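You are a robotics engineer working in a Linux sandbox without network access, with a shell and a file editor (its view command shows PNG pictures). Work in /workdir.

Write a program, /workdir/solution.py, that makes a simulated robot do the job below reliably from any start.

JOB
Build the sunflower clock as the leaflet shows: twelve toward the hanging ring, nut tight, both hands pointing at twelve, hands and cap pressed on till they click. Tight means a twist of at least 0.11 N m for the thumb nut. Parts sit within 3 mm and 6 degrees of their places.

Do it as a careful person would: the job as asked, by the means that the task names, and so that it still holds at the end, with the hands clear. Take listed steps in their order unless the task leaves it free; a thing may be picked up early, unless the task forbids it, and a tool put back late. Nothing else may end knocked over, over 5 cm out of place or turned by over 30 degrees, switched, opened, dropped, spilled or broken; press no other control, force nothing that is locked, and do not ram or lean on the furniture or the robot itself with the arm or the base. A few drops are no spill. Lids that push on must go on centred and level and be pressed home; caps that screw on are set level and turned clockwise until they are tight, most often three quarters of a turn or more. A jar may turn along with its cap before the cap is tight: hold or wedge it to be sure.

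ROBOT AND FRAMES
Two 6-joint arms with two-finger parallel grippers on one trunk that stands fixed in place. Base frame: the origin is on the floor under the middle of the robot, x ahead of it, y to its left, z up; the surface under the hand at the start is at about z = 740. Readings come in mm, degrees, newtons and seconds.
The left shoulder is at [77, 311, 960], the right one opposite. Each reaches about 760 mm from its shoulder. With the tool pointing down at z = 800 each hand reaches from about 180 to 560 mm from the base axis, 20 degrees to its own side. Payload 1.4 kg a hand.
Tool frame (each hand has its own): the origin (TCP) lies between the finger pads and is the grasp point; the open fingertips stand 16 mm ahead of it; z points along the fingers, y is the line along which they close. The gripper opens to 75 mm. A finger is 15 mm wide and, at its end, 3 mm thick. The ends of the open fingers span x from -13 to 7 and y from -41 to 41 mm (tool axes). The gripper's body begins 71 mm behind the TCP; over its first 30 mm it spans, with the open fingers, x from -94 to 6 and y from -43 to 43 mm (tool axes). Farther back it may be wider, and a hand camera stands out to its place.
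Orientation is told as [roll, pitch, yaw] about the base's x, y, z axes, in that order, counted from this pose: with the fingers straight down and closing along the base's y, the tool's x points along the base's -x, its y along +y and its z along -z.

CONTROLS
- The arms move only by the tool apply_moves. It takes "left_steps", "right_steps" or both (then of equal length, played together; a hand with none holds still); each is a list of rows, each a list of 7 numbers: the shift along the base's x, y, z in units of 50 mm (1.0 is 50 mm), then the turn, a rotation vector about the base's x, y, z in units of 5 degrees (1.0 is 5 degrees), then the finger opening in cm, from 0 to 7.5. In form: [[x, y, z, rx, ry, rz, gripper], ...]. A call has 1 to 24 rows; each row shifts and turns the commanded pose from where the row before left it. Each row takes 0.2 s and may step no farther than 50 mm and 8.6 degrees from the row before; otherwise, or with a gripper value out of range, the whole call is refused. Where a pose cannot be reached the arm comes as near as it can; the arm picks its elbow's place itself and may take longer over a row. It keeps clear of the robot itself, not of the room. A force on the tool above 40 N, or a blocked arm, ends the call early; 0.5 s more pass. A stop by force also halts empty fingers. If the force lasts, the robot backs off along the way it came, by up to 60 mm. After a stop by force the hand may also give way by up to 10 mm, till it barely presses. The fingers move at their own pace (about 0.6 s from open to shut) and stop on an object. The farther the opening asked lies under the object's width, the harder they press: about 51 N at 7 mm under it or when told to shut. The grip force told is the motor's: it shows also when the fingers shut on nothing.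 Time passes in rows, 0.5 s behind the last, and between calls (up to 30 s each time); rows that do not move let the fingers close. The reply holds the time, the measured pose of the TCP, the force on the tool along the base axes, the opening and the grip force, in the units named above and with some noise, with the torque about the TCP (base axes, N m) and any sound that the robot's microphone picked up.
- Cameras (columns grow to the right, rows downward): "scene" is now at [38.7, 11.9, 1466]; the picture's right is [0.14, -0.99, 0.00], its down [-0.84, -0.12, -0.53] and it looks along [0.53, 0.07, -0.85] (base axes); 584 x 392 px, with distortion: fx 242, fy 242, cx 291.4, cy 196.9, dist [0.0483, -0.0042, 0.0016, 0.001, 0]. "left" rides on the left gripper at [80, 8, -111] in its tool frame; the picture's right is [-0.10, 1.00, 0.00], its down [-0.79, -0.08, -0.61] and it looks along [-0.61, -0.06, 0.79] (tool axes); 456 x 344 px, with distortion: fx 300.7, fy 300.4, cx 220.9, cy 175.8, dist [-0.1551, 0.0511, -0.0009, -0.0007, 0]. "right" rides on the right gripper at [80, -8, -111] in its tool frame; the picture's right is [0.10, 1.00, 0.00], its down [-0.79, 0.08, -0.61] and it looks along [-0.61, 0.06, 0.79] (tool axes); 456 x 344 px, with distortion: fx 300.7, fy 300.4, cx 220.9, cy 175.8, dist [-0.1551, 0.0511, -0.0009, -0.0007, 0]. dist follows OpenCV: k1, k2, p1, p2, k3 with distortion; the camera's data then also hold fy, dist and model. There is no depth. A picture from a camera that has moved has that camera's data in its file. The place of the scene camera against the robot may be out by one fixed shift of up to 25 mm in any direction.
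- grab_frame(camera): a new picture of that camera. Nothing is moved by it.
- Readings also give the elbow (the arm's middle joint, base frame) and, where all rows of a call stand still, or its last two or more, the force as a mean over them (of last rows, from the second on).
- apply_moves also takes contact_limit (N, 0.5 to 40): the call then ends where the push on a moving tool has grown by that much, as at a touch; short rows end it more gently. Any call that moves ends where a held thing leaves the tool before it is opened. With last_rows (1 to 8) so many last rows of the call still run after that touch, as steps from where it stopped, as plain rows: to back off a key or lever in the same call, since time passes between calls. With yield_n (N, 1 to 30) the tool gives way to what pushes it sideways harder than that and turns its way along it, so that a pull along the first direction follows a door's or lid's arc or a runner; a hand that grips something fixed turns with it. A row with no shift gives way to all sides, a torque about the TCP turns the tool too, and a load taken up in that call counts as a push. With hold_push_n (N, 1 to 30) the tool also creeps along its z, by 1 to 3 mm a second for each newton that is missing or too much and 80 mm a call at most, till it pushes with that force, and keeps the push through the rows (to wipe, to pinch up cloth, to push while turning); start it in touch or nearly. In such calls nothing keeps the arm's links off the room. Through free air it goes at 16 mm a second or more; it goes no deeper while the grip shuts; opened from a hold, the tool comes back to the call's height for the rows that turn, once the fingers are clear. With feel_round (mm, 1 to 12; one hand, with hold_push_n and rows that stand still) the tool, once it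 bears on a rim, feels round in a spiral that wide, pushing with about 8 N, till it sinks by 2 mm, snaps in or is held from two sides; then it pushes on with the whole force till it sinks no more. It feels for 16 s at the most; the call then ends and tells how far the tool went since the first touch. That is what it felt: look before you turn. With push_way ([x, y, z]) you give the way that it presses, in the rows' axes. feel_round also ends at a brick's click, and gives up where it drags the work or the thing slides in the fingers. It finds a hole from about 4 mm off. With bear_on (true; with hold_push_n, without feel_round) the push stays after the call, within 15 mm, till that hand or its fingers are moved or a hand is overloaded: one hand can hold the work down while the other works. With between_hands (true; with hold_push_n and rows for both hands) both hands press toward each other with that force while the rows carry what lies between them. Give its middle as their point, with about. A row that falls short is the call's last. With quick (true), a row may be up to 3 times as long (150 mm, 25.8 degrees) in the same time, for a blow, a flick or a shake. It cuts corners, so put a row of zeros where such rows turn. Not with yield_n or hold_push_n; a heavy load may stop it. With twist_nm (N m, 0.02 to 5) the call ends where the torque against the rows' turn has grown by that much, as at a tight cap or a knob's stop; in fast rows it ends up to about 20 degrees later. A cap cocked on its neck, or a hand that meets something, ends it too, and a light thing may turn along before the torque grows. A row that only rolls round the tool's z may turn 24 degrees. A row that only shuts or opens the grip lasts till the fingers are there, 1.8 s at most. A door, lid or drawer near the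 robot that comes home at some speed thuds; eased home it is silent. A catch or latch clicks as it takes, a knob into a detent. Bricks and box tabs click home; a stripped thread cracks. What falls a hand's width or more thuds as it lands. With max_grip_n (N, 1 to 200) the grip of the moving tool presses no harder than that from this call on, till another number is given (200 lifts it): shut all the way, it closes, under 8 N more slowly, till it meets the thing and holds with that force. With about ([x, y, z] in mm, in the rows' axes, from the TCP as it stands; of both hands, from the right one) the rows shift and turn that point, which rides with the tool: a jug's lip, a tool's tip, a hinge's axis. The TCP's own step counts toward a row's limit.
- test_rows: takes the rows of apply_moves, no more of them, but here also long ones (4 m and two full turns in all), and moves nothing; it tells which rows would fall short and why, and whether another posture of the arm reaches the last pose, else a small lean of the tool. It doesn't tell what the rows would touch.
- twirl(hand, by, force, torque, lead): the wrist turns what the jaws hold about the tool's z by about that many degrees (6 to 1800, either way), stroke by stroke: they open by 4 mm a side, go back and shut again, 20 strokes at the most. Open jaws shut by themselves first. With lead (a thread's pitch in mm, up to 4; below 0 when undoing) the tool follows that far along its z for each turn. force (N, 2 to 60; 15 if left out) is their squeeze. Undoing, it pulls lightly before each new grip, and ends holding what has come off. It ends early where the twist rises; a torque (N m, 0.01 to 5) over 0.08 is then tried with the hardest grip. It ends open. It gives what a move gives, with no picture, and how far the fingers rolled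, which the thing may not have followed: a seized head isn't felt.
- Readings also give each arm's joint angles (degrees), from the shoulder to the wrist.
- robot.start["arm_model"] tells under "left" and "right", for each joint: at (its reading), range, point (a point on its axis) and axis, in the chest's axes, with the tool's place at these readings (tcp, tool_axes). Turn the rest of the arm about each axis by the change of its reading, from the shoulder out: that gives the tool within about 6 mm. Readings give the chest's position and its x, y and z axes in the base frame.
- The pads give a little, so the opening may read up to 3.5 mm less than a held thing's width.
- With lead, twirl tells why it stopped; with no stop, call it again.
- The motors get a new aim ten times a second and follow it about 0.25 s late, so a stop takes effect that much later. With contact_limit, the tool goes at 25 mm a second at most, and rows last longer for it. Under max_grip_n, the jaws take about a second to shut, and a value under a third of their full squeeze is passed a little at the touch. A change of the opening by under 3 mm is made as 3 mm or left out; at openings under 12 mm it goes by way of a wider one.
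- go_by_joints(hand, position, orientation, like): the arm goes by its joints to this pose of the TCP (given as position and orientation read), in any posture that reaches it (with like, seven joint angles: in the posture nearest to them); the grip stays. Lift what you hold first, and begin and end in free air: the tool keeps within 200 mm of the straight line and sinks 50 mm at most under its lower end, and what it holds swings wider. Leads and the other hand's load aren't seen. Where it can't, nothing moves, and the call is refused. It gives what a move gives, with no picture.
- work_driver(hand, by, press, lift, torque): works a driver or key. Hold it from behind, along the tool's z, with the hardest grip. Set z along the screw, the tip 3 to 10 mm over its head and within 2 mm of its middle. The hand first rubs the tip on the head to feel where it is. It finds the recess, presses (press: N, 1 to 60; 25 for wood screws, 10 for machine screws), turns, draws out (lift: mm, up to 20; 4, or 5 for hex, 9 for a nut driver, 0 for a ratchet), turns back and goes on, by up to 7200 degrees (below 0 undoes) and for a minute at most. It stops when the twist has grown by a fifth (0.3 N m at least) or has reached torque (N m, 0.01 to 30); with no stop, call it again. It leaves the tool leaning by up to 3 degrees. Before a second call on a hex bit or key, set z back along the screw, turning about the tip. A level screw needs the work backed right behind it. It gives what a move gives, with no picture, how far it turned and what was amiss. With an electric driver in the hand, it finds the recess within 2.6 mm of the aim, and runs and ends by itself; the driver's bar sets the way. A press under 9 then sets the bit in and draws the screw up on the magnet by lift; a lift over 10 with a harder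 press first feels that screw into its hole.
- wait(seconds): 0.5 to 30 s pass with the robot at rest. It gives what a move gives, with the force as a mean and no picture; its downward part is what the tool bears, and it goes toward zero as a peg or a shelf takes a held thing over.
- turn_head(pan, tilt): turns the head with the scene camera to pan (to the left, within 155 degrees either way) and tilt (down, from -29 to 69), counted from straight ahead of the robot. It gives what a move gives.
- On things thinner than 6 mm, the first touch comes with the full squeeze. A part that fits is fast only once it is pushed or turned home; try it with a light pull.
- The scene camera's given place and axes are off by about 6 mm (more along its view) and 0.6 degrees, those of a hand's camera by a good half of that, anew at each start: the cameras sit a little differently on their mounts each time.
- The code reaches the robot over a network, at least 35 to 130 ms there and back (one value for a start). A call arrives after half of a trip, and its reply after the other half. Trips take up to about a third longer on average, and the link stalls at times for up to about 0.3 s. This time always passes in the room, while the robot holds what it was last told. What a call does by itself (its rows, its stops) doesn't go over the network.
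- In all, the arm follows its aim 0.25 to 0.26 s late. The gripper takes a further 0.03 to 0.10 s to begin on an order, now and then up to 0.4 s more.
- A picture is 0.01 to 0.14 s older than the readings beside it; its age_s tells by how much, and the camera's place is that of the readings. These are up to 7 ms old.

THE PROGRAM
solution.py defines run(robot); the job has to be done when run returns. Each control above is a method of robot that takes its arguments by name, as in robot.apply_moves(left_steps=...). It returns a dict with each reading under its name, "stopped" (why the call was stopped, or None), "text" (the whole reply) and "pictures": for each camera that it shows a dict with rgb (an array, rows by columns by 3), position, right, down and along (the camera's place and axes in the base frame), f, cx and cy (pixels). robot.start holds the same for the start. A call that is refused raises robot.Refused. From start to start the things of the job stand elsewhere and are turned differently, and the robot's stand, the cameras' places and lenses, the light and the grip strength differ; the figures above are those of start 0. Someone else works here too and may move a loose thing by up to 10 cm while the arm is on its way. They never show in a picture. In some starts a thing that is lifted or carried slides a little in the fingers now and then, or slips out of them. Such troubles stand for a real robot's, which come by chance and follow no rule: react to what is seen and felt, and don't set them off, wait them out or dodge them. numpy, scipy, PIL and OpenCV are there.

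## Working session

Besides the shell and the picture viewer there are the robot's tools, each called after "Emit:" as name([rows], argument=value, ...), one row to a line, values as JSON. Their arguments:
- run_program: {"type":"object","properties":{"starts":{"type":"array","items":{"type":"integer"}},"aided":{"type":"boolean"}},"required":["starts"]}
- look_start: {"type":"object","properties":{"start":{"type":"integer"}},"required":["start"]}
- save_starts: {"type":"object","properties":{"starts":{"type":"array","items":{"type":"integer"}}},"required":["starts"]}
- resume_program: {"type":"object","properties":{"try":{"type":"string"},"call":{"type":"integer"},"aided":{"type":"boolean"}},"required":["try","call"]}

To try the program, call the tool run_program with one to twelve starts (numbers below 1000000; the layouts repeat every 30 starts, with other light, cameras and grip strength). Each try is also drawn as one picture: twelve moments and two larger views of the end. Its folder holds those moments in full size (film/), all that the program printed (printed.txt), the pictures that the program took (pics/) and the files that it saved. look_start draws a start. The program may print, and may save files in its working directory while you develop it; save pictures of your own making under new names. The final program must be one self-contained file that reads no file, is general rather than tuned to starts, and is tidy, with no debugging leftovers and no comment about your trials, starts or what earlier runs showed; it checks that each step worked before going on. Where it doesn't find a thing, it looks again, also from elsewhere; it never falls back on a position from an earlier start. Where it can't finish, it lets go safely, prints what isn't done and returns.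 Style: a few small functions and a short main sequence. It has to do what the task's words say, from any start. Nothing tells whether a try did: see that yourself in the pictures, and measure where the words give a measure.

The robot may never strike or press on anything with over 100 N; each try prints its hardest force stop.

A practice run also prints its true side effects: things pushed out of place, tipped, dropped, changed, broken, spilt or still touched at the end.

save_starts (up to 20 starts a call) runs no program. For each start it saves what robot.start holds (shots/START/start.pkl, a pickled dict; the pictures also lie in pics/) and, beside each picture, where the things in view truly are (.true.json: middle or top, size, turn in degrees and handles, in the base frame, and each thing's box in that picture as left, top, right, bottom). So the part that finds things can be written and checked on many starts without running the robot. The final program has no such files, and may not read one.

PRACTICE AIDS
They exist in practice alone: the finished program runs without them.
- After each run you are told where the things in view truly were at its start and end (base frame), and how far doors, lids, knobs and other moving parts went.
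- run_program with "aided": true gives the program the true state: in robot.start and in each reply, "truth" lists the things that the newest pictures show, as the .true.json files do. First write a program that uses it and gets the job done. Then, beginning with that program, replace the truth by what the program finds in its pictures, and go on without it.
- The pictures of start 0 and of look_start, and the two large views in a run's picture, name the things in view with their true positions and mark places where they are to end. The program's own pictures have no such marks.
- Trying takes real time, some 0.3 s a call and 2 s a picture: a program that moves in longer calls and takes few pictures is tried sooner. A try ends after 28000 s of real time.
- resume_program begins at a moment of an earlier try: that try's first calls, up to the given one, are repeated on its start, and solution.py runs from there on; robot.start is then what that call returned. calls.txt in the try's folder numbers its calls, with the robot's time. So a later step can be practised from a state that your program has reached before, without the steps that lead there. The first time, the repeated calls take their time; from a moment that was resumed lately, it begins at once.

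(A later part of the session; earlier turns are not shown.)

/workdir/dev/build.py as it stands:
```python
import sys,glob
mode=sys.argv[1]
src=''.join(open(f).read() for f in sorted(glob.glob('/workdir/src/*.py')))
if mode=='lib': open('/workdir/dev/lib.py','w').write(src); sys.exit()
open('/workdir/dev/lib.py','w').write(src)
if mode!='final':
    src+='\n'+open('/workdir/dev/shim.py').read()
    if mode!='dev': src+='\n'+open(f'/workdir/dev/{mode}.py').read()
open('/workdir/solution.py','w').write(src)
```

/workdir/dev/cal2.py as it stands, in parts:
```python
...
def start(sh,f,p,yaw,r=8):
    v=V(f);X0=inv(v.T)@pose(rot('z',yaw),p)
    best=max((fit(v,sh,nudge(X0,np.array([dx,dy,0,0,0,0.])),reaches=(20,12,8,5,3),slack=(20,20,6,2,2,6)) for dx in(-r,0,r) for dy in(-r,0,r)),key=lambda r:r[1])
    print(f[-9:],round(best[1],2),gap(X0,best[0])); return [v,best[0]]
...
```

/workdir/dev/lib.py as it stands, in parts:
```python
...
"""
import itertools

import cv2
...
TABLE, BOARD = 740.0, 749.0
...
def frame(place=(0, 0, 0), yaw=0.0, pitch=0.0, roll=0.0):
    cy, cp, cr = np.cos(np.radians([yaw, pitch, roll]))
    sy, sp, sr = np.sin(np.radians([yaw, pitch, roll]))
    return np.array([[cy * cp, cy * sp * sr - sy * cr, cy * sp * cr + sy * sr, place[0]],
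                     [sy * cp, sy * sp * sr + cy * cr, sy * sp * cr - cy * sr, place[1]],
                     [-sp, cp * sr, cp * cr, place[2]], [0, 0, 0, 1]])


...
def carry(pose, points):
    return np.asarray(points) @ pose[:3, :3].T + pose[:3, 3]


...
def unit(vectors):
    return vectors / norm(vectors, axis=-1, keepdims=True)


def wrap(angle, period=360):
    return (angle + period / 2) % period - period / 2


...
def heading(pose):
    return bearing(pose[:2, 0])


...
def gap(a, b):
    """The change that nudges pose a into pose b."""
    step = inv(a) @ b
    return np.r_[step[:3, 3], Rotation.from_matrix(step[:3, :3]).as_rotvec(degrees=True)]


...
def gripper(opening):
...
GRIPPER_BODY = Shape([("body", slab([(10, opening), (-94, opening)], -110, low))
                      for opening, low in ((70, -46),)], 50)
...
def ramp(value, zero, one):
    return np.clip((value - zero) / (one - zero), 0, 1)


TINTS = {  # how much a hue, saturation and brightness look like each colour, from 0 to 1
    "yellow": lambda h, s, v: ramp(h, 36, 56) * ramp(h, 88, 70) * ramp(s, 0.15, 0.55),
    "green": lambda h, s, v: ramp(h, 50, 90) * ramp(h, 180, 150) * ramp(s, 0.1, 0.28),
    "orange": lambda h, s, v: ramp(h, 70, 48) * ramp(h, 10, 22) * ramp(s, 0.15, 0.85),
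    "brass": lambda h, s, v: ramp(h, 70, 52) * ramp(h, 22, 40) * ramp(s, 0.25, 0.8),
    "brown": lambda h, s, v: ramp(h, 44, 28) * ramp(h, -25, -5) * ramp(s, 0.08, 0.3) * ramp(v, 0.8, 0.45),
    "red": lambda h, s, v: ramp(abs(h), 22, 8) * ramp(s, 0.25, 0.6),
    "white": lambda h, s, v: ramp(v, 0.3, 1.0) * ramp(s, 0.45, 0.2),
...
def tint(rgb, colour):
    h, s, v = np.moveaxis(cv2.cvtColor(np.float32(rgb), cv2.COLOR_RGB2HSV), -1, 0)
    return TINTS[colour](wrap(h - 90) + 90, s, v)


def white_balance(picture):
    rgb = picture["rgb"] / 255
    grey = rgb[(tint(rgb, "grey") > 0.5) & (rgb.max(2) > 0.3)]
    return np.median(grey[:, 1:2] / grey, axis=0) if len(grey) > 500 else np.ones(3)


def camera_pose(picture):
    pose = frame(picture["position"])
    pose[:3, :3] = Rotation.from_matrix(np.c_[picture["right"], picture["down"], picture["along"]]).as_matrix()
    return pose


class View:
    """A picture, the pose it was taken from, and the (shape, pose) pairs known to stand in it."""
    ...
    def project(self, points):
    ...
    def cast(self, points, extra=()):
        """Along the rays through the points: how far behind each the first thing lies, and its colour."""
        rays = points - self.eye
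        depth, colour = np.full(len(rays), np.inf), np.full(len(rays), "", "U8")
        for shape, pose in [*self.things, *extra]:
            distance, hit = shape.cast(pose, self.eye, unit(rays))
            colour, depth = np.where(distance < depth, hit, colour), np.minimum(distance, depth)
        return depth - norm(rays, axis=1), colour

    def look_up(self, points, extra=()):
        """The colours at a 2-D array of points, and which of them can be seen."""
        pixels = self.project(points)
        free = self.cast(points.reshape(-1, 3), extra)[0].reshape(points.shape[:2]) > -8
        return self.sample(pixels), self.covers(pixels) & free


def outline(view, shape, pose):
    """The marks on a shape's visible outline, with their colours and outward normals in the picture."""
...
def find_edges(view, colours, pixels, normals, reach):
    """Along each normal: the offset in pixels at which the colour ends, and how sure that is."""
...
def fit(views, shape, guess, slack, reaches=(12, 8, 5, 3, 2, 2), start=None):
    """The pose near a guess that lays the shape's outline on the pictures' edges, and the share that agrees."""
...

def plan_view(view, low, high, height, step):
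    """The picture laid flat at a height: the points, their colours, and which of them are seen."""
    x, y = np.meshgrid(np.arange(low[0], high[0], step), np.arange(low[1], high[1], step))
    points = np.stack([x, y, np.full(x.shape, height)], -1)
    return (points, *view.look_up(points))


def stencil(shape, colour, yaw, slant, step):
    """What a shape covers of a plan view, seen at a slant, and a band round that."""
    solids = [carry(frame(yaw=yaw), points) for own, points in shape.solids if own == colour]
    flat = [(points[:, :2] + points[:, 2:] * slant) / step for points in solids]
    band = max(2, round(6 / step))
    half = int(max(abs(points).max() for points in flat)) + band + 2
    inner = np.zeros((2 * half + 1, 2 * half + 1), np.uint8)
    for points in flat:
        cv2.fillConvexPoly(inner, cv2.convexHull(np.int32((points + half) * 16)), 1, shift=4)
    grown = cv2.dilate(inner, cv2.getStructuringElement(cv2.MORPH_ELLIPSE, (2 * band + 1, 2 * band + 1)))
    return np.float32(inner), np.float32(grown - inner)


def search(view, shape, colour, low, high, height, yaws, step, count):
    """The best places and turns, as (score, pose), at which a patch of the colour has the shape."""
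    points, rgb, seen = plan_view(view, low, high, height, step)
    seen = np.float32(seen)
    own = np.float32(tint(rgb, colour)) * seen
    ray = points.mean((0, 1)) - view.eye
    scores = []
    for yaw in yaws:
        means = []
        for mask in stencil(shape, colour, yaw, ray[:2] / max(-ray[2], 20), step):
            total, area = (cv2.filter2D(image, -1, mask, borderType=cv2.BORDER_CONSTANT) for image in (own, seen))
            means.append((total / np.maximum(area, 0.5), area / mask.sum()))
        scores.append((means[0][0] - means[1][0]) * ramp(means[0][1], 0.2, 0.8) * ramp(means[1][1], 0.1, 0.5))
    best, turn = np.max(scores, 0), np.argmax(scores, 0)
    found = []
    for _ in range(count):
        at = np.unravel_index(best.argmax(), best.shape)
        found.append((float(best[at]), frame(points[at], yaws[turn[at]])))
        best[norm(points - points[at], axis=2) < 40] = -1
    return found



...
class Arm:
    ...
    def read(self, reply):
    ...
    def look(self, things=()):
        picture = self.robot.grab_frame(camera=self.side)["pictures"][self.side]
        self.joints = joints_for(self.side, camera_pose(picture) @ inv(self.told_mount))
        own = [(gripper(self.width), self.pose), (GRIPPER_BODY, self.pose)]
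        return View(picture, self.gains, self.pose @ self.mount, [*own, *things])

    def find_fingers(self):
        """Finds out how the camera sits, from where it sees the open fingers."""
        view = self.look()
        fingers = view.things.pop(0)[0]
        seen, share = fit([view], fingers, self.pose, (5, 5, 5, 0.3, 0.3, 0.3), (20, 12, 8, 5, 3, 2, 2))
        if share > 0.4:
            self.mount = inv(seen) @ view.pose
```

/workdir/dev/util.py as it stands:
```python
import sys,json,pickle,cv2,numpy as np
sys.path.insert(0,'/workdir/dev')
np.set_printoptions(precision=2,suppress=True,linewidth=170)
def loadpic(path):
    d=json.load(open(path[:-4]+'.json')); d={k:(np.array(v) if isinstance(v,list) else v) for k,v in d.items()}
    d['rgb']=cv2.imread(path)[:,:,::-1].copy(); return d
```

View /tmp/a.png

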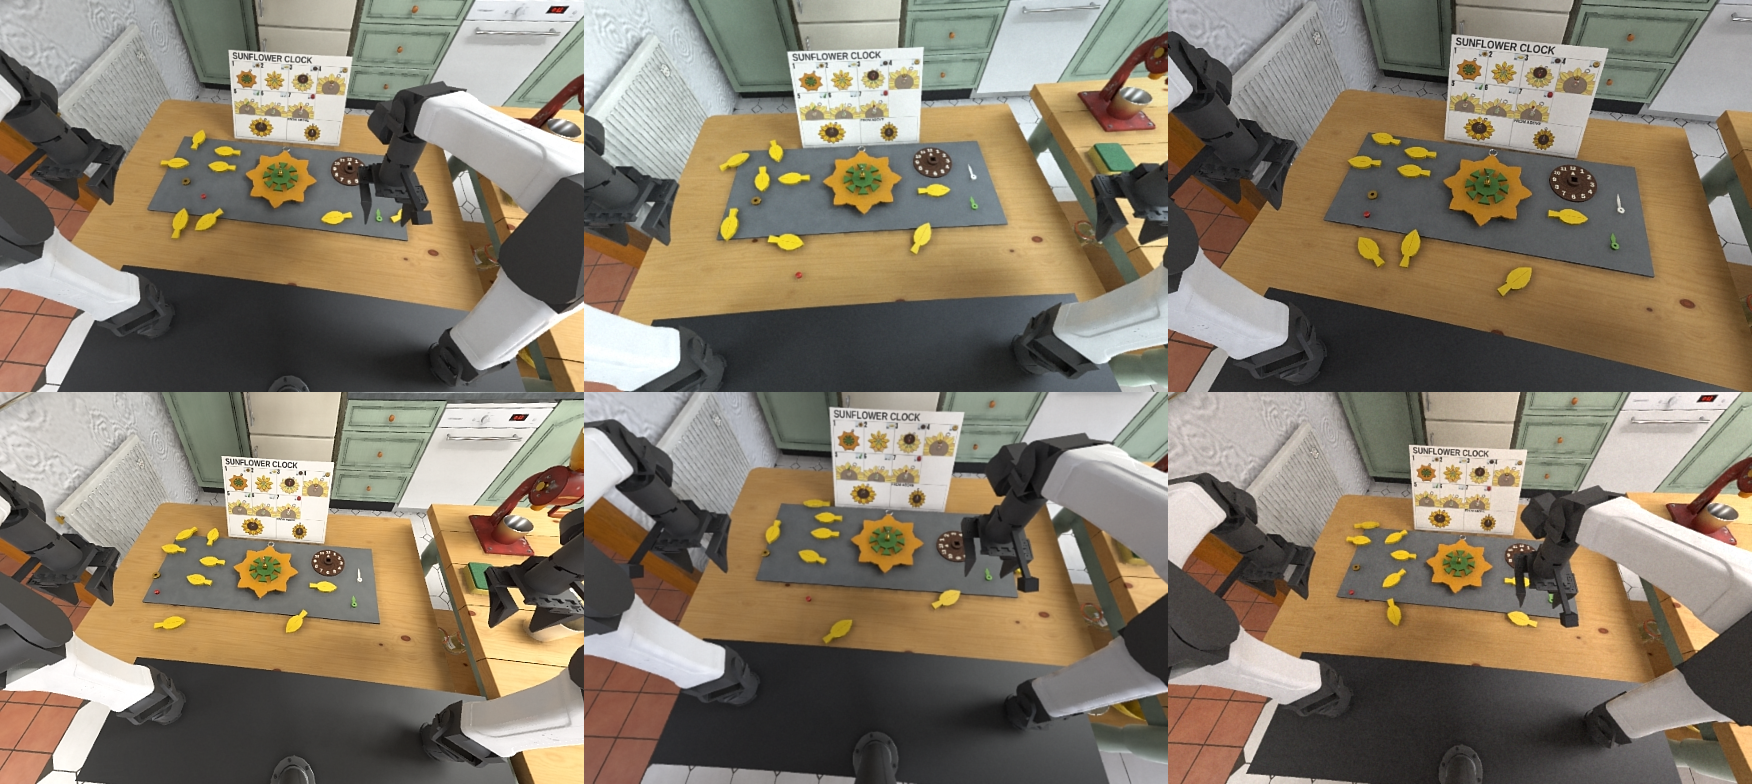

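```bash
cd /workdir && cat > src/b_shapes.py <<'E'


# ---------------------------------------------------------------- shapes of the parts

class Shape:
    """A body made of convex solids, each given as (colour, corner points)."""

    def __init__(self, solids, spacing=2.0):
        self.solids = solids
        self.colours = np.array([colour for colour, _ in solids])
        self.points = np.vstack([points for _, points in solids])
        self.radius = norm(self.points, axis=1).max()
        hulls = [ConvexHull(points) for _, points in solids]
        planes = [np.unique(hull.equations.round(5), axis=0) for hull in hulls]
        self.first = np.cumsum([0] + [len(p) for p in planes[:-1]])
        self.planes = np.vstack(planes).astype(np.float32)
        self.marks = np.array([[*mark, k] for k, hull in enumerate(hulls) for mark in edge_marks(hull, spacing)])

    def cast(self, eye, rays):
        """Distance and colour of the first solid that each ray meets, in the shape's own axes."""
        normals = self.planes[:, :3]
        slope = rays.astype(np.float32) @ normals.T
        slope[slope == 0] = 1e-9
        reach = -(normals @ eye + self.planes[:, 3]).astype(np.float32) / slope
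        enter = np.maximum.reduceat(np.where(slope < 0, reach, 0), self.first, axis=1)
        leave = np.minimum.reduceat(np.where(slope > 0, reach, np.inf), self.first, axis=1)
        enter[enter >= leave] = np.inf
        return enter.min(1), self.colours[enter.argmin(1)]


def edge_marks(hull, spacing):
    """Points along a solid's edges, each with the edge's direction and its two faces' normals."""
    for i, neighbours in enumerate(hull.neighbors):
        for j in neighbours[neighbours > i]:
            one, other = hull.equations[[i, j], :3]
            if one @ other < 0.9999:
                a, b = hull.points[np.intersect1d(hull.simplices[i], hull.simplices[j])]
                count = max(1, round(norm(b - a) / spacing))
                for share in (np.arange(count) + 0.5) / count:
                    yield [*(a + share * (b - a)), *unit(b - a), *one, *other]


def slab(half_outline, low, high, yaw=0.0):
    """A prism whose outline is mirrored in its x axis."""
    corners = [(x, y * s, z) for x, y in half_outline for s in (1, -1) for z in (low, high)]
    return carry(frame(yaw=yaw), np.unique(corners, axis=0))


def box(*ranges):
    return np.array(list(itertools.product(*ranges)), float)


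def lathe(*profile, sides=24):
    angles = np.arange(sides) * 2 * np.pi / sides
    return np.array([(r * np.cos(a), r * np.sin(a), z) for r, z in profile for a in angles])


def clock_hand(colour, blade, bore):
    return Shape([(colour, lathe((9, 0), (9, 8.5), (8.5, 9))), (colour, slab(blade, 0, 3)),
                  ("hole", lathe((bore, 8.9), (bore, 9.05), sides=12))], 1.5)


@functools.cache
def fingers(opening):
    levels = [(16, -2, 0, 3.0), (-10.5, -27, 0.4, 7.5), (-55, -69, 22, 26)]
    solids = []
    for s in (1, -1):
        rings = [[(x, s * (opening / 2 + y), z) for x, y in ((far, inner), (6, inner), (6, outer), (far, inner + 1))]
                 for z, far, inner, outer in levels]
        solids += [("dark", np.array(rings[0] + rings[1])), ("dark", np.array(rings[1] + rings[2]))]
    return Shape(solids)


PALM = Shape([("palm", box((-94, 10), (-70, 70), (-110, -46)))], 50)
CAMERA = box((58, 102), (-30, 30), (-133, -89))
TRAY = Shape([("grey", box((-170, 170), (-420, 420), (TABLE - BOARD, 0)))], 8)
ROUND_TRAY = Shape([("leaflet", box((180, 400), (-215, 215), (0, 300))),
                    ("counter", box((-400, 400), (-900, -585), (0, 220)))], 500)
STAND = Shape([("stand", box((0, 175), (-700, 700), (0, 895)))], 500)

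# The clock's origin is the middle of the star's top, with x toward the hanging ring.
STAR = BOARD + 24
RING = np.array([135.0, 0, -3])
SLOTS = [frame(yaw=22.5 + 45 * k) @ frame((84.8, 0, 0)) for k in range(8)]
BACK_SHAPE = Shape(
    [("foot", lathe((87, -24), (87, -5.5), sides=32)), ("orange", lathe((98.1, -5.5), (98.1, 0), sides=48)),
     ("green", np.vstack([slab([(33.15, 11.15)], 0, 7.35, 22.5 + 45 * k) for k in range(8)])),
     ("boss", box((-7.8, 7.8), (-7.8, 7.8), (7.35, 23))), ("metal", lathe((4.3, 23), (4.3, 38.7), sides=12)),
     ("metal", lathe((3, 38.7), (3, 50), sides=12)), ("metal", lathe((2, 50), (2, 66), sides=12))]
    + [("orange", slab([(125, 0), (113, 12.4), (102, 20.2), (90, 26.5)], -5.5, 0, 45 * k)) for k in range(8)]
    + [("green", slab([(34.9, 2.4), (59.15, 16.07)], 0, 7.35, 45 * k)) for k in range(8)], 2.5)
PETAL_SHAPE = Shape([
    ("yellow", slab([(-50, 9.85), (-21.6, 6.7)], 0, 10)),
    ("yellow", slab([(-21.6, 11.4), (-8.9, 19.5), (7.9, 22.4), (25.7, 18.4), (40.1, 9), (50, 0)], 0, 10))])
FACE_SHAPE = Shape([("brown", lathe((66, 0), (66, 5), sides=64)), ("brown", lathe((18, 5), (18, 18))),
                    ("hole", box((-8.4, 8.4), (-8.4, 8.4), (17.9, 18.05)))])
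NUT_SHAPE = Shape([("brass", lathe((13.3, 0), (14, 0.7), (14, 8.3), (13.3, 9), sides=32)),
                   ("hole", lathe((5, 8.9), (5, 9.05), sides=16))])
HOUR_SHAPE = clock_hand("green", [(6, 2.9), (24.3, 6), (40, 0)], 3.2)
MINUTE_SHAPE = clock_hand("white", [(6, 3), (38, 4), (60, 0)], 2.2)
CAP_SHAPE = Shape([("red", lathe((7.3, 0), (7.5, 7), (7.5, 9.2), (4, 12)))], 1.5)

# yaws: the turns that look different; hold: where the fingertips go; turns: how the hand may stand to it
Part = namedtuple("Part", "name shape colour yaws width hold turns")
ALL_ROUND, ALONG = range(0, 360, 15), (0, -25, 25, 180, 155, 205)
BACK = Part("clock back", BACK_SHAPE, "green", range(0, 45, 5), 16, (0, 0, 11), (0, 90, 180, 270))
PETAL = Part("petal", PETAL_SHAPE, "yellow", ALL_ROUND, 45, (8, 0, 0), (180, 0))
FACE = Part("face", FACE_SHAPE, "brown", [0], 36, (0, 0, 5), ALL_ROUND)
NUT = Part("thumb nut", NUT_SHAPE, "brass", [0], 28, (0, 0, 0), (0,))
HOUR = Part("hour hand", HOUR_SHAPE, "green", ALL_ROUND, 18, (0, 0, 0), ALONG)
MINUTE = Part("minute hand", MINUTE_SHAPE, "white", range(0, 360, 10), 18, (0, 0, 0), ALONG)
CAP = Part("cap", CAP_SHAPE, "red", [0], 15, (0, 0, 0), (0,))
E
python - <<'E'
p='/workdir/src/a_geometry.py';s=open(p).read()
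s=s.replace("import itertools\n","import functools\nimport itertools\nfrom collections import namedtuple\n")
open(p,'w').write(s)
p='/workdir/src/d_arm.py';s=open(p).read()
s=s.replace("own = [(gripper(self.width), self.pose), (GRIPPER_BODY, self.pose)]","own = [(fingers(round(self.width)), self.pose), (PALM, self.pose)]")
s=s.replace("fingers = view.things.pop(0)[0]\n        seen, share = fit([view], fingers,","shape = view.things.pop(0)[0]\n        seen, share = fit([view], shape,")
open(p,'w').write(s)
p='/workdir/src/c_vision.py';s=open(p).read()
s=s.replace('''ramp(h, 36, 56) * ramp(h, 88, 70) * ramp(s, 0.15, 0.55),''','''(3 * ramp(h, 38, 47) + ramp(h, 47, 57)) / 4 * ramp(h, 88, 70) * ramp(s, 0.15, 0.55),''')
s=s.replace('''ramp(h, 70, 52) * ramp(h, 22, 40) * ramp(s, 0.25, 0.8),''','''ramp(h, 70, 52) * ramp(h, 28, 38) * ramp(s, 0.3, 0.75) * ramp(v, 1.3, 0.5),''')
s=s.replace('''ramp(abs(h), 22, 8) * ramp(s, 0.25, 0.6),''','''ramp(abs(h), 20, 6) * ramp(s, 0.25, 0.65),''')
s=s.replace('''            distance, hit = shape.cast(pose, self.eye, unit(rays))
            colour, depth = np.where(distance < depth, hit, colour), np.minimum(distance, depth)
''','''            eye = carry(inv(pose), self.eye)
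            near = np.flatnonzero((ways @ (self.eye - pose[:3, 3])) ** 2 > eye @ eye - shape.radius ** 2)
            distance, hit = shape.cast(eye, ways[near] @ pose[:3, :3])
            first = distance < depth[near]
            depth[near[first]], colour[near[first]] = distance[first], hit[first]
''').replace("        rays = points - self.eye\n        depth","        rays = points - self.eye\n        ways = unit(rays)\n        depth")
s=s[:s.index("def plan_view")]+'''def stencil(shape, colour, yaw, slant, step):
    """What a shape covers of a plan view, seen at a slant, and a band round that."""
    solids = [carry(frame(yaw=yaw), points) for own, points in shape.solids if own == colour]
    flat = [(points[:, :2] + points[:, 2:] * slant) / step for points in solids]
    band = max(2, round(6 / step))
    half = int(max(abs(points).max() for points in flat)) + band + 2
    inner = np.zeros((2 * half + 1, 2 * half + 1), np.uint8)
    for points in flat:
        cv2.fillConvexPoly(inner, cv2.convexHull(np.int32((points + half) * 16)), 1, shift=4)
    grown = cv2.dilate(inner, cv2.getStructuringElement(cv2.MORPH_ELLIPSE, (2 * band + 1, 2 * band + 1)))
    return np.float32(inner), np.float32(grown - inner)


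def search(view, shape, colour, yaws, middle, half, step):
    """Yields (score, pose), best first, where the picture, laid flat, has a patch of that colour and shape."""
    x, y = np.meshgrid(*(np.arange(-reach, reach, step) for reach in half))
    points = np.stack([x, y, 0 * x], -1) + middle
    rgb, seen = view.look_up(points)
    seen = cv2.erode(np.float32(seen), np.ones((5, 5)))
    own = np.float32(tint(rgb, colour)) * seen
    ray = middle - view.eye
    scores = []
    for yaw in yaws:
        means = []
        for mask in stencil(shape, colour, yaw, ray[:2] / max(-ray[2], 20), step):
            total, area = (cv2.filter2D(image, -1, mask, borderType=cv2.BORDER_CONSTANT) for image in (own, seen))
            means.append((total / np.maximum(area, 0.5), area / mask.sum()))
        scores.append((means[0][0] - means[1][0]) * ramp(means[0][1], 0.2, 0.8) * ramp(means[1][1], 0.1, 0.5))
    best, turn = np.max(scores, 0), np.argmax(scores, 0)
    while best.max() > 0:
        at = np.unravel_index(best.argmax(), best.shape)
        pose = frame(points[at], yaws[turn[at]])
        yield float(best[at]), pose
        best[norm(carry(inv(pose), points) / (1.3, 0.8, 1), axis=2) < shape.radius] = 0
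'''
open(p,'w').write(s)
E
cat > dev/ts.py <<'E'
import sys;sys.path.insert(0,'/workdir/dev')
from util import *
from lib import *
import time
def truth(s):
    th={}
    for c in ['scene','left','right']:
        for t in json.load(open(f'/workdir/shots/{s}/pics/000_{c}.true.json'))['things']: th[(t['name'],tuple(t['centre']))]=t
    return list(th.values())
NAMES={'clock back':'clock back','petal':'wooden petal','face':'seed face','thumb nut':'thumb nut','cap':'end cap','hour hand':'hour hand','minute hand':'minute hand'}
if __name__=='__main__':
  for s in range(30):
    t0=time.time();d=pickle.load(open(f'shots/{s}/start.pkl','rb'));p=d['pictures']['scene'];v=View(p,white_balance(p),camera_pose(p));T=truth(s);o=[]
    sc,B=next(search(v,TRAY,'grey',range(-12,13,3),np.array([550,50,BOARD]),(330,700),8))
    B,sh=fit([v],TRAY,B,(20,20,20,1,1,3),(6,4,3,2,2))
    o.append(f'{sc:.2f} {sh:.2f} {gap(frame((0,0,BOARD)),B).round(1)}')
    v.pose=frame((*B[:2,3],BOARD),heading(B))@inv(B)@v.pose
    for part,n in((BACK,2),(FACE,2),(PETAL,10),(HOUR,2),(MINUTE,2),(CAP,3),(NUT,3)):
        name=NAMES[part.name]
        f=list(itertools.islice(search(v,part.shape,part.colour,part.yaws,np.array([465,B[1,3],STAR if part is BACK else BOARD]),(295,560),2.5),n))
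        tt=[t for t in T if t['name']==name]; txt=''
        for k,(sc,W) in enumerate(f):
            m=[t for t in tt if norm(W[:2,3]-t['centre'][:2])<45]
            if k<(8 if part is PETAL else 1) and sc>.3: v.things.append((part.shape,W))
            if part is PETAL and k<6 and m and abs(wrap(heading(W)-m[0]['yaw']))<25: continue
            txt+=f" {sc*100:.0f}"+('' if m else '!')+('R' if m and name=='wooden petal' and abs(wrap(heading(W)-m[0]['yaw']))>25 else '')
        o.append(name.split()[-1 if 'hand' not in name else 0][:4]+txt)
    print(s,'|'.join(o),round(time.time()-t0,1))
E
python dev/build.py lib; python dev/ts.py
```

```text
0 0.56 0.78 [537.  122.2  16.3  -0.4  -0.7   0.1]|back 62 8!|face 67 16!|peta 38 30R 19! 18!|hour 74 12|minu 46! 29!|cap 54 11 6!|nut 44 30! 27! 2.3
1 0.50 0.57 [563.6 103.3   9.4   2.    0.4   0.2]|back 60 8!|face 71 22!|peta 42 40 15! 11!|hour 74 13|minu 40 38!|cap 57 8! 7!|nut 43 32! 29! 2.3
2 0.49 0.56 [557.2 125.2  11.8   0.9   0.3  -0.2]|back 61 2!|face 52 16!|peta 41 40 25! 20R|hour 23 8|minu 42! 29!|cap 50 9 4!|nut 42 35! 26! 2.3
3 0.38 0.45 [578.8 122.4  17.9  -1.1   0.9   1.6]|back 63 7!|face 62 19!|peta 40 40 26! 26!|hour 71 12|minu 48! 28!|cap 39 5 2!|nut 44 28! 27! 2.3
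4 0.56 0.89 [567.5 115.5   3.4   0.2  -0.3   0.2]|back 58 1!|face 19 16!|peta 39R 38 22 21!|hour 0! 0!|minu 46! 30!|cap 43 6 2|nut 43 35! 25! 2.3
5 0.41 0.72 [584.2 137.4  -4.6   0.1  -0.1   0.3]|back 65 7!|face 35 28!|peta 41 40R 25! 24!|hour 75 14!|minu 55! 34!|cap 58 12! 9|nut 47 28! 21! 2.3
6 0.69 0.87 [563.4   2.    6.9   0.    0.1  -0.4]|back 64 7!|face 73 17!|peta 46 46 17R 11!|hour 74 11|minu 60! 38|cap 45 10! 7!|nut 37 27! 17! 2.3
7 0.43 0.46 [561.1 106.9  -5.1  -0.3  -0.2  -0.2]|back 65 7!|face 73 22!|peta 43R 41 40R 26R 26!|hour 77 14|minu 34! 24!|cap 40 6! 4!|nut 47 43! 37! 2.3
8 0.36 0.29 [590.  181.5  10.6  -0.   -0.1   0.3]|back 62 8!|face 30 20!|peta 40R 28 26! 24R|hour 64 15!|minu 42! 26!|cap 33 9! 7!|nut 52 41! 33! 2.2
9 0.67 0.92 [549.5 112.9  14.2   0.    0.2  -0.1]|back 63 7!|face 74 15!|peta 47 43 15! 14!|hour 76 13|minu 58! 37|cap 42 7! 4!|nut 40 25! 24! 2.2
10 0.47 0.43 [581.1 105.4  -7.5   1.2  -0.9  -1.3]|back 65 9!|face 66 15!|peta 38 36 21! 21!|hour 67 16!|minu 45! 24!|cap 60 10! 8!|nut 44 29! 25! 2.3
11 0.55 0.89 [540.8  42.5  16.6  -0.5   0.1   0.7]|back 68 8!|face 82 18!|peta 43 41 19R 15R|hour 72 13|minu 39 22!|cap 66 11 6!|nut 49 37! 30! 2.3
12 0.59 0.75 [558.1  99.3  13.   -0.    0.2  -0.4]|back 61 1!|face 15 11!|peta 40R 39R 23R 21!|hour 8 6!|minu 47! 28!|cap 35 6! 4!|nut 41 23! 21! 2.3
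13 0.50 0.57 [567.  111.3  13.    2.    0.3   0.5]|back 63 7!|face 75 22!|peta 43 41 10! 10!|hour 73 13|minu 41! 39|cap 53 12! 7!|nut 42 22! 17! 2.3
14 0.62 0.82 [547.  162.1   2.   -0.2   0.   -0.1]|back 62 8!|face 75 15!|peta 41R 39 24! 18!|hour 69 13|minu 54! 48|cap 57 10 8|nut 37 19! 18! 2.4
15 0.38 0.44 [539.3  98.2  21.6   0.    0.4   0.7]|back 60 7!|face 73 27!|peta 40 19R 19R 18R|hour 68 10|minu 39! 21!|cap 36 7! 4!|nut 46 33! 32! 2.5
16 0.45 0.43 [574.1  19.4   7.9  -1.1   1.7   1.9]|back 61 8!|face 64 18!|peta 38 20! 17R 17!|hour 70 14|minu 54! 22!|cap 45 2! 2!|nut 49! 44 36! 2.4
17 0.41 0.41 [587.6 126.8 -12.9   0.4  -0.4  -2.1]|back 61 8!|face 36 20!|peta 40R 39 37 24! 21!|hour 70 12!|minu 38! 25!|cap 40 5! 4!|nut 42 26! 22! 2.3
18 0.41 0.62 [548.3 110.3  11.7  -0.3   0.9   0.5]|back 62 8!|face 62 15!|peta 40 38R 23R 22!|hour 74 14|minu 48! 26!|cap 59 10 7|nut 44 29! 21! 2.3
19 0.55 0.73 [542.5  58.4   7.3  -0.4  -0.5  -1. ]|back 59 7!|face 33 15!|peta 37R 36 31R 16!|hour 66 12|minu 48! 26!|cap 53 13 7!|nut 43 26! 26! 2.3
20 0.40 0.67 [557.4 101.1  27.    0.3   0.1   0.3]|back 64 8!|face 66 24!|peta 42 41 20! 20!|hour 73 12|minu 47! 29!|cap 58 11 8!|nut 44 26! 23! 2.4
21 0.48 0.41 [575.1 122.4  -6.5  -0.2   0.3  -0.4]|back 70 7!|face 73 21!|peta 42R 40 39 24R 22!|hour 72 12!|minu 46! 28!|cap 52 9 5!|nut 51 46! 33! 2.4
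22 0.52 0.53 [546.5 138.9  -0.2  -0.4  -0.1  -2.6]|back 64 7!|face 46 27!|peta 41R 41 40R 25! 23!|hour 72 12|minu 37! 22!|cap 62 10 10|nut 47 36! 27! 2.3
23 0.43 0.61 [554.9 108.9   2.2   0.    0.1   0.1]|back 64 8!|face 77 17!|peta 42 40R 27 23!|hour 76 14|minu 48! 28!|cap 62 10 10|nut 43! 41 24! 2.4
24 0.35 0.59 [569.7 101.1  19.2  -0.4   0.    0.4]|back 68 7!|face 25 19!|peta 40 40 23R 21R|hour 74 13|minu 57! 32!|cap 65 15 8|nut 42 27! 26! 2.3
25 0.55 0.64 [570.2 116.5   9.1  -0.   -0.1   0.7]|back 62 8!|face 57 16!|peta 41 34 19! 18R|hour 72 13!|minu 60! 36!|cap 62 6 4!|nut 44 23! 23! 2.3
26 0.53 0.74 [540.4 118.2  21.5   0.3  -0.4  -0.1]|back 66 5!|face 18! 17!|peta 42 39R 33 24!|hour 50 6|minu 41! 27!|cap 61 15 6!|nut 47 26! 23! 2.3
27 0.48 0.78 [571.8 129.4  -5.4   0.1  -0.    0.1]|back 69 7!|face 54 26!|peta 38R 24! 23R 23R|hour 74 12|minu 51! 32!|cap 56 14 10|nut 51 23! 22! 2.2
28 0.64 0.90 [531.1 118.8  14.8  -0.   -0.1  -0.6]|back 62 7!|face 74 15!|peta 45 43 23! 18R|hour 73 12|minu 56! 38|cap 58 16 7!|nut 42 23! 20! 2.1
29 0.55 0.68 [544.1 102.3   9.9  -0.1   0.2   0.3]|back 66 7!|face 69 11!|peta 45 43 22R 17!|hour 75 14|minu 57! 32!|cap 61 10 8!|nut 47 29! 26! 2.2
```

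```bash
cd /workdir && cat > /tmp/p.py <<'E'
import sys;sys.path.insert(0,'/workdir/dev')
from ts import *
ims=[]
for s in (1,13):
    d=pickle.load(open(f'shots/{s}/start.pkl','rb'));p=d['pictures']['scene'];v=View(p,white_balance(p),camera_pose(p))
    x,y=np.meshgrid(np.arange(170,800,2.),np.arange(-520,700,2.));rgb,seen=v.look_up(np.stack([x,y,0*x+BOARD],-1))
    for c in('yellow','grey','white'):
        ims.append((tint(rgb,c).T[::-1,::-1]*255).astype(np.uint8))
cv2.imwrite('/tmp/a.png',np.vstack([np.hstack(ims[i:i+3]) for i in (0,3)]))
E
python /tmp/p.py
```

```text
(no output)
```

View /tmp/a.png

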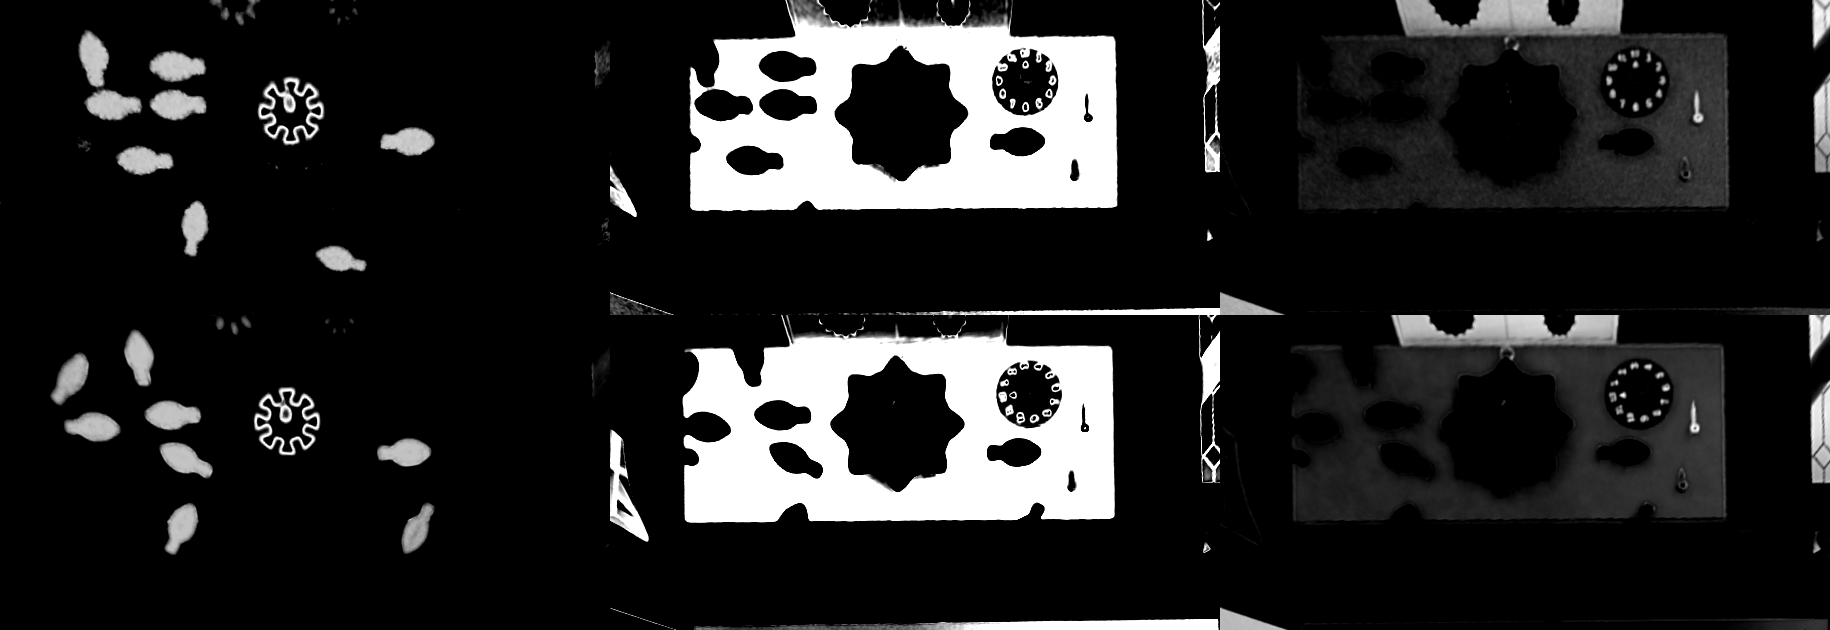

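```bash
cd /workdir && python - <<'E'
p='/workdir/src/c_vision.py';s=open(p).read()
s=s.replace('''(3 * ramp(h, 38, 47) + ramp(h, 47, 57)) / 4 * ramp(h, 88, 70) * ramp(s, 0.15, 0.55),''','''(ramp(h, 39, 49) + ramp(h, 49, 57) / 4) * ramp(h, 88, 70) * ramp(s * v, 0.1, 0.65),''')
open(p,'w').write(s)
p='/workdir/dev/ts.py';s=open(p).read()
s=s.replace("    sc,B=next(search(v,TRAY,'grey',range(-12,13,3),np.array([550,50,BOARD]),(330,700),8))\n    B,sh=fit([v],TRAY,B,(20,20,20,1,1,3),(6,4,3,2,2))",
"    sc,B=next(search(v,TRAY,'grey',range(-12,13,3),np.array([550,50,BOARD]),(330,700),8))\n    B,sh=fit([v],TRAY,B,(40,40,15,.5,.5,3),(20,12,8,5,3,2,2))")
s=s.replace("    for part,n in","    v.things=[(ROUND_TRAY,frame((*B[:2,3],BOARD),heading(B)))]\n    for part,n in").replace("(295,560)","(295,510)")
open(p,'w').write(s)
E
python dev/build.py lib; python dev/ts.py
```

```text
0 0.56 0.74 [539.7 121.2  15.   -0.   -0.2   0.5]|back 63 8!|face 66 16!|peta 61 23R 8R 8R|hour 75 13|minu 46! 26!|cap 54 7 6!|nut 44 26! 23! 2.2
1 0.50 0.62 [562.  111.6  12.4  -0.    0.2   0.5]|back 61 7!|face 77 20!|peta 58 56 7! 7!|hour 71 12|minu 39! 39|cap 57 8! 7!|nut 44 19! 18! 2.1
2 0.49 0.57 [553.8 126.3  14.    0.4  -0.1  -0.6]|back 61 2!|face 53 21!|peta 68 61 8! 8R|hour 23 8|minu 42! 28!|cap 52 7 7!|nut 42 20! 17! 2.1
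3 0.38 0.39 [579.5 118.9  14.6  -0.2   0.    2.6]|back 63 8!|face 62 19!|peta 62 50 8! 7!|hour 72 13|minu 49! 29!|cap 40 5 2!|nut 43 25! 17! 2.2
4 0.56 0.90 [567.6 115.8   3.6   0.2  -0.2   0.1]|back 58 1!|face 19 16!|peta 56 46 8R 7R|hour 0! 0!|minu 46! 29!|cap 43 6 2|nut 43 19! 13 2.2
5 0.41 0.72 [584.3 137.4  -4.5   0.1  -0.    0.3]|back 65 7!|face 35 28!|peta 66! 64 54 11R 10!|hour 75 14!|minu 55! 32!|cap 58 11! 9|nut 47 17! 16! 2.1
6 0.69 0.87 [563.2   2.    6.9   0.    0.   -0.4]|back 64 7!|face 73 17!|peta 71 59 9! 9!|hour 74 11|minu 61! 38|cap 45 10! 7!|nut 37 21! 20! 2.2
7 0.43 0.46 [588.1 125.5 -32.7  -0.1  -0.   -0.1]|back 68 8!|face 63 19!|peta 57 55 8! 8!|hour 75 15!|minu 29! 26!|cap 43 5! 4!|nut 48 24! 19! 2.2
8 0.36 0.61 [660.7 179.2 -58.6  -0.1  -0.3   0.4]|back 52! 10!|face 31! 20!|peta 63! 57! 54! 54! 32! 18 15! 12R 11!|hour 56! 20|minu 38! 29!|cap 40! 5! 3!|nut 50! 44! 38! 2.1
9 0.67 0.92 [549.2 112.9  14.2   0.    0.1  -0.1]|back 63 7!|face 74 15!|peta 70 69 10! 9!|hour 76 13|minu 36 29!|cap 42 7! 4!|nut 40 21! 20! 2.2
10 0.47 0.44 [589.7 112.2  -8.3   0.1  -0.   -0.4]|back 66 8!|face 68 15!|peta 62 24 15! 9R|hour 70 16!|minu 45! 26!|cap 60 11! 8!|nut 44 36! 30! 2.2
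11 0.55 0.89 [540.7  42.1  16.6  -0.4   0.    0.8]|back 69 8!|face 82 18!|peta 57 56 8R 7!|hour 73 15|minu 38 19!|cap 65 12 6!|nut 50 14 13! 2.3
12 0.59 0.76 [557.6  99.1  13.    0.    0.1  -0.3]|back 61 1!|face 15 11!|peta 64 44 9! 9!|hour 9 6!|minu 47! 32!|cap 35 6! 4!|nut 41 23! 19! 2.3
13 0.50 0.50 [566.1 116.   13.6   0.7   0.2  -0.7]|back 63 6!|face 78 21!|peta 48 46 7! 7!|hour 74 12|minu 49! 40|cap 54 13! 7|nut 41 23! 18! 2.3
14 0.62 0.82 [547.1 161.9   1.9  -0.1   0.   -0.1]|back 61 8!|face 75 15!|peta 68 61 11! 10!|hour 69 13|minu 54! 48|cap 57 10 8|nut 37 32! 17! 2.2
15 0.38 0.37 [554.   96.3  23.    0.2  -0.   -2.2]|back 60 8!|face 73 28!|peta 43 6! 6! 4!|hour 67 9|minu 41! 23!|cap 36 8! 4!|nut 47 29! 21! 2.3
16 0.45 0.39 [565.1  17.6  12.5  -0.    0.1   3.1]|back 60 8!|face 65 19!|peta 46 7! 7! 7!|hour 68 13|minu 22! 20!|cap 44 2! 2!|nut 48! 45 17! 2.4
17 0.41 0.42 [587.3 128.3 -10.    0.   -0.   -2.7]|back 61 8!|face 36 20!|peta 53 50 11! 7R|hour 68 15|minu 40! 27!|cap 39 7 4!|nut 42 28! 19! 2.4
18 0.41 0.59 [533.6  98.5  25.9  -0.    0.2   0.1]|back 60 8!|face 62 14!|peta 62 62 8! 8!|hour 75 15|minu 50! 35!|cap 59 8 7|nut 43 21! 17! 2.3
19 0.55 0.75 [543.8  57.4   7.   -0.1  -0.1  -0.8]|back 59 7!|face 33 15!|peta 49 34 14! 13!|hour 66 12|minu 28! 25!|cap 53 12 8!|nut 42 28! 19! 2.2
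20 0.40 0.53 [565.5 103.   29.4  -0.2   0.2   2.2]|back 64 7!|face 64 15!|peta 56 54 9! 9!|hour 73 12|minu 47! 32!|cap 58 10 7!|nut 45 29! 22! 2.2
21 0.48 0.42 [574.4 122.2  -6.3  -0.1   0.1  -0.4]|back 69 7!|face 73 21!|peta 49 44 7! 7!|hour 71 12!|minu 46! 30!|cap 53 9 5!|nut 51 26! 25! 2.2
22 0.52 0.70 [564.8 130.2 -19.8  -0.1  -0.2  -2.3]|back 65 7!|face 43 29!|peta 57 29 10R 9R|hour 69 12!|minu 32! 23!|cap 62 16 6!|nut 47 22! 22! 2.1
23 0.43 0.34 [565.   96.3  16.4   0.2  -0.   -3.6]|back 62 7!|face 77 16!|peta 60 58 8! 6!|hour 77 13|minu 46! 24!|cap 60 11 8!|nut 41 22! 21! 2.1
24 0.35 0.60 [570.2 100.   18.7  -0.2   0.    0.5]|back 69 7!|face 25 20!|peta 60 52 7! 7!|hour 72 13|minu 42! 33!|cap 65 13 9|nut 40 18! 17! 2.1
25 0.55 0.64 [570.3 116.3   9.1   0.   -0.    0.8]|back 62 8!|face 57 17!|peta 60 24 14! 12!|hour 73 13!|minu 60! 37!|cap 61 6 4!|nut 44 24! 24! 2.1
26 0.53 0.74 [540.8 118.6  21.6   0.2  -0.2  -0.2]|back 66 5!|face 18! 17!|peta 55 47 12! 11R|hour 51 6|minu 41! 28!|cap 62 14 6!|nut 47 29! 19! 2.1
27 0.48 0.78 [571.6 129.3  -5.    0.   -0.    0.1]|back 69 7!|face 55 26!|peta 58 17R 12R 11R|hour 76 12|minu 51! 29!|cap 56 14 10|nut 51 22! 16! 2.1
28 0.64 0.90 [531.1 118.8  14.8  -0.   -0.   -0.6]|back 63 7!|face 74 15!|peta 76 68 10! 10!|hour 73 12|minu 65! 38|cap 58 16 7!|nut 42 22! 15! 2.2
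29 0.55 0.69 [543.2 102.2  10.3  -0.1   0.    0.2]|back 66 7!|face 68 11!|peta 59 55 13! 9!|hour 76 13|minu 45! 32!|cap 62 9 8!|nut 47 23! 19! 2.2
```

```bash
cd /workdir && cat >> dev/util.py <<'E'

def draw(view,shape,pose,s=2,im=None,crop=0):
    import lib
    if im is None: im=cv2.resize((view.rgb[:,:,::-1]*255).astype(np.uint8),None,fx=s,fy=s,interpolation=cv2.INTER_CUBIC)
    m,c,px,n=lib.outline(view,shape,pose)
    if len(m):
        off,sure=lib.find_edges(view,c,px,n,2)
        for u,o,w in zip(px,off,sure):
            cv2.circle(im,tuple(np.int32(((u+.5)*s-.5)*16)),12,(255,0,0) if w>.2 and abs(o)<1 else (255,0,255),-1,cv2.LINE_AA,4)
    if crop:
        u=np.int32(view.project(pose[:3,3])*s);im=cv2.copyMakeBorder(im,crop,crop,crop,crop,0);u=np.clip(u,0,np.array(im.shape[1::-1])-2*crop);im=im[u[1]:u[1]+2*crop,u[0]:u[0]+2*crop]
    return im
def sheet(ims,cols,out='/tmp/a.png'):
    H=max(i.shape[0] for i in ims);W=max(i.shape[1] for i in ims);M=np.zeros((-(-len(ims)//cols)*H,cols*W,3),np.uint8)
    for k,i in enumerate(ims): M[k//cols*H:k//cols*H+i.shape[0],k%cols*W:k%cols*W+i.shape[1]]=i
    cv2.imwrite(out,M)
E
cat > /tmp/p.py <<'E'
import sys;sys.path.insert(0,'/workdir/dev')
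from ts import *
ims=[]
for s in (1,13,23,7,28,6):
    d=pickle.load(open(f'shots/{s}/start.pkl','rb'));p=d['pictures']['scene'];v=View(p,white_balance(p),camera_pose(p))
    sc,B=next(search(v,TRAY,'grey',range(-12,13,3),np.array([550,50,BOARD]),(330,700),8))
    B,sh=fit([v],TRAY,B,(40,40,15,.5,.5,3),(20,12,8,5,3,2,2))
    im=draw(v,TRAY,B)
    v.things=[(ROUND_TRAY,B)];part=MINUTE
    sc,W=next(search(v,part.shape,part.colour,part.yaws,np.array([465,B[1,3],BOARD]),(295,510),2.5))
    ims.append(draw(v,part.shape,W,im=im)[180:560,200:1050])
sheet(ims,2)
E
python /tmp/p.py
```

```text
(no output)
```

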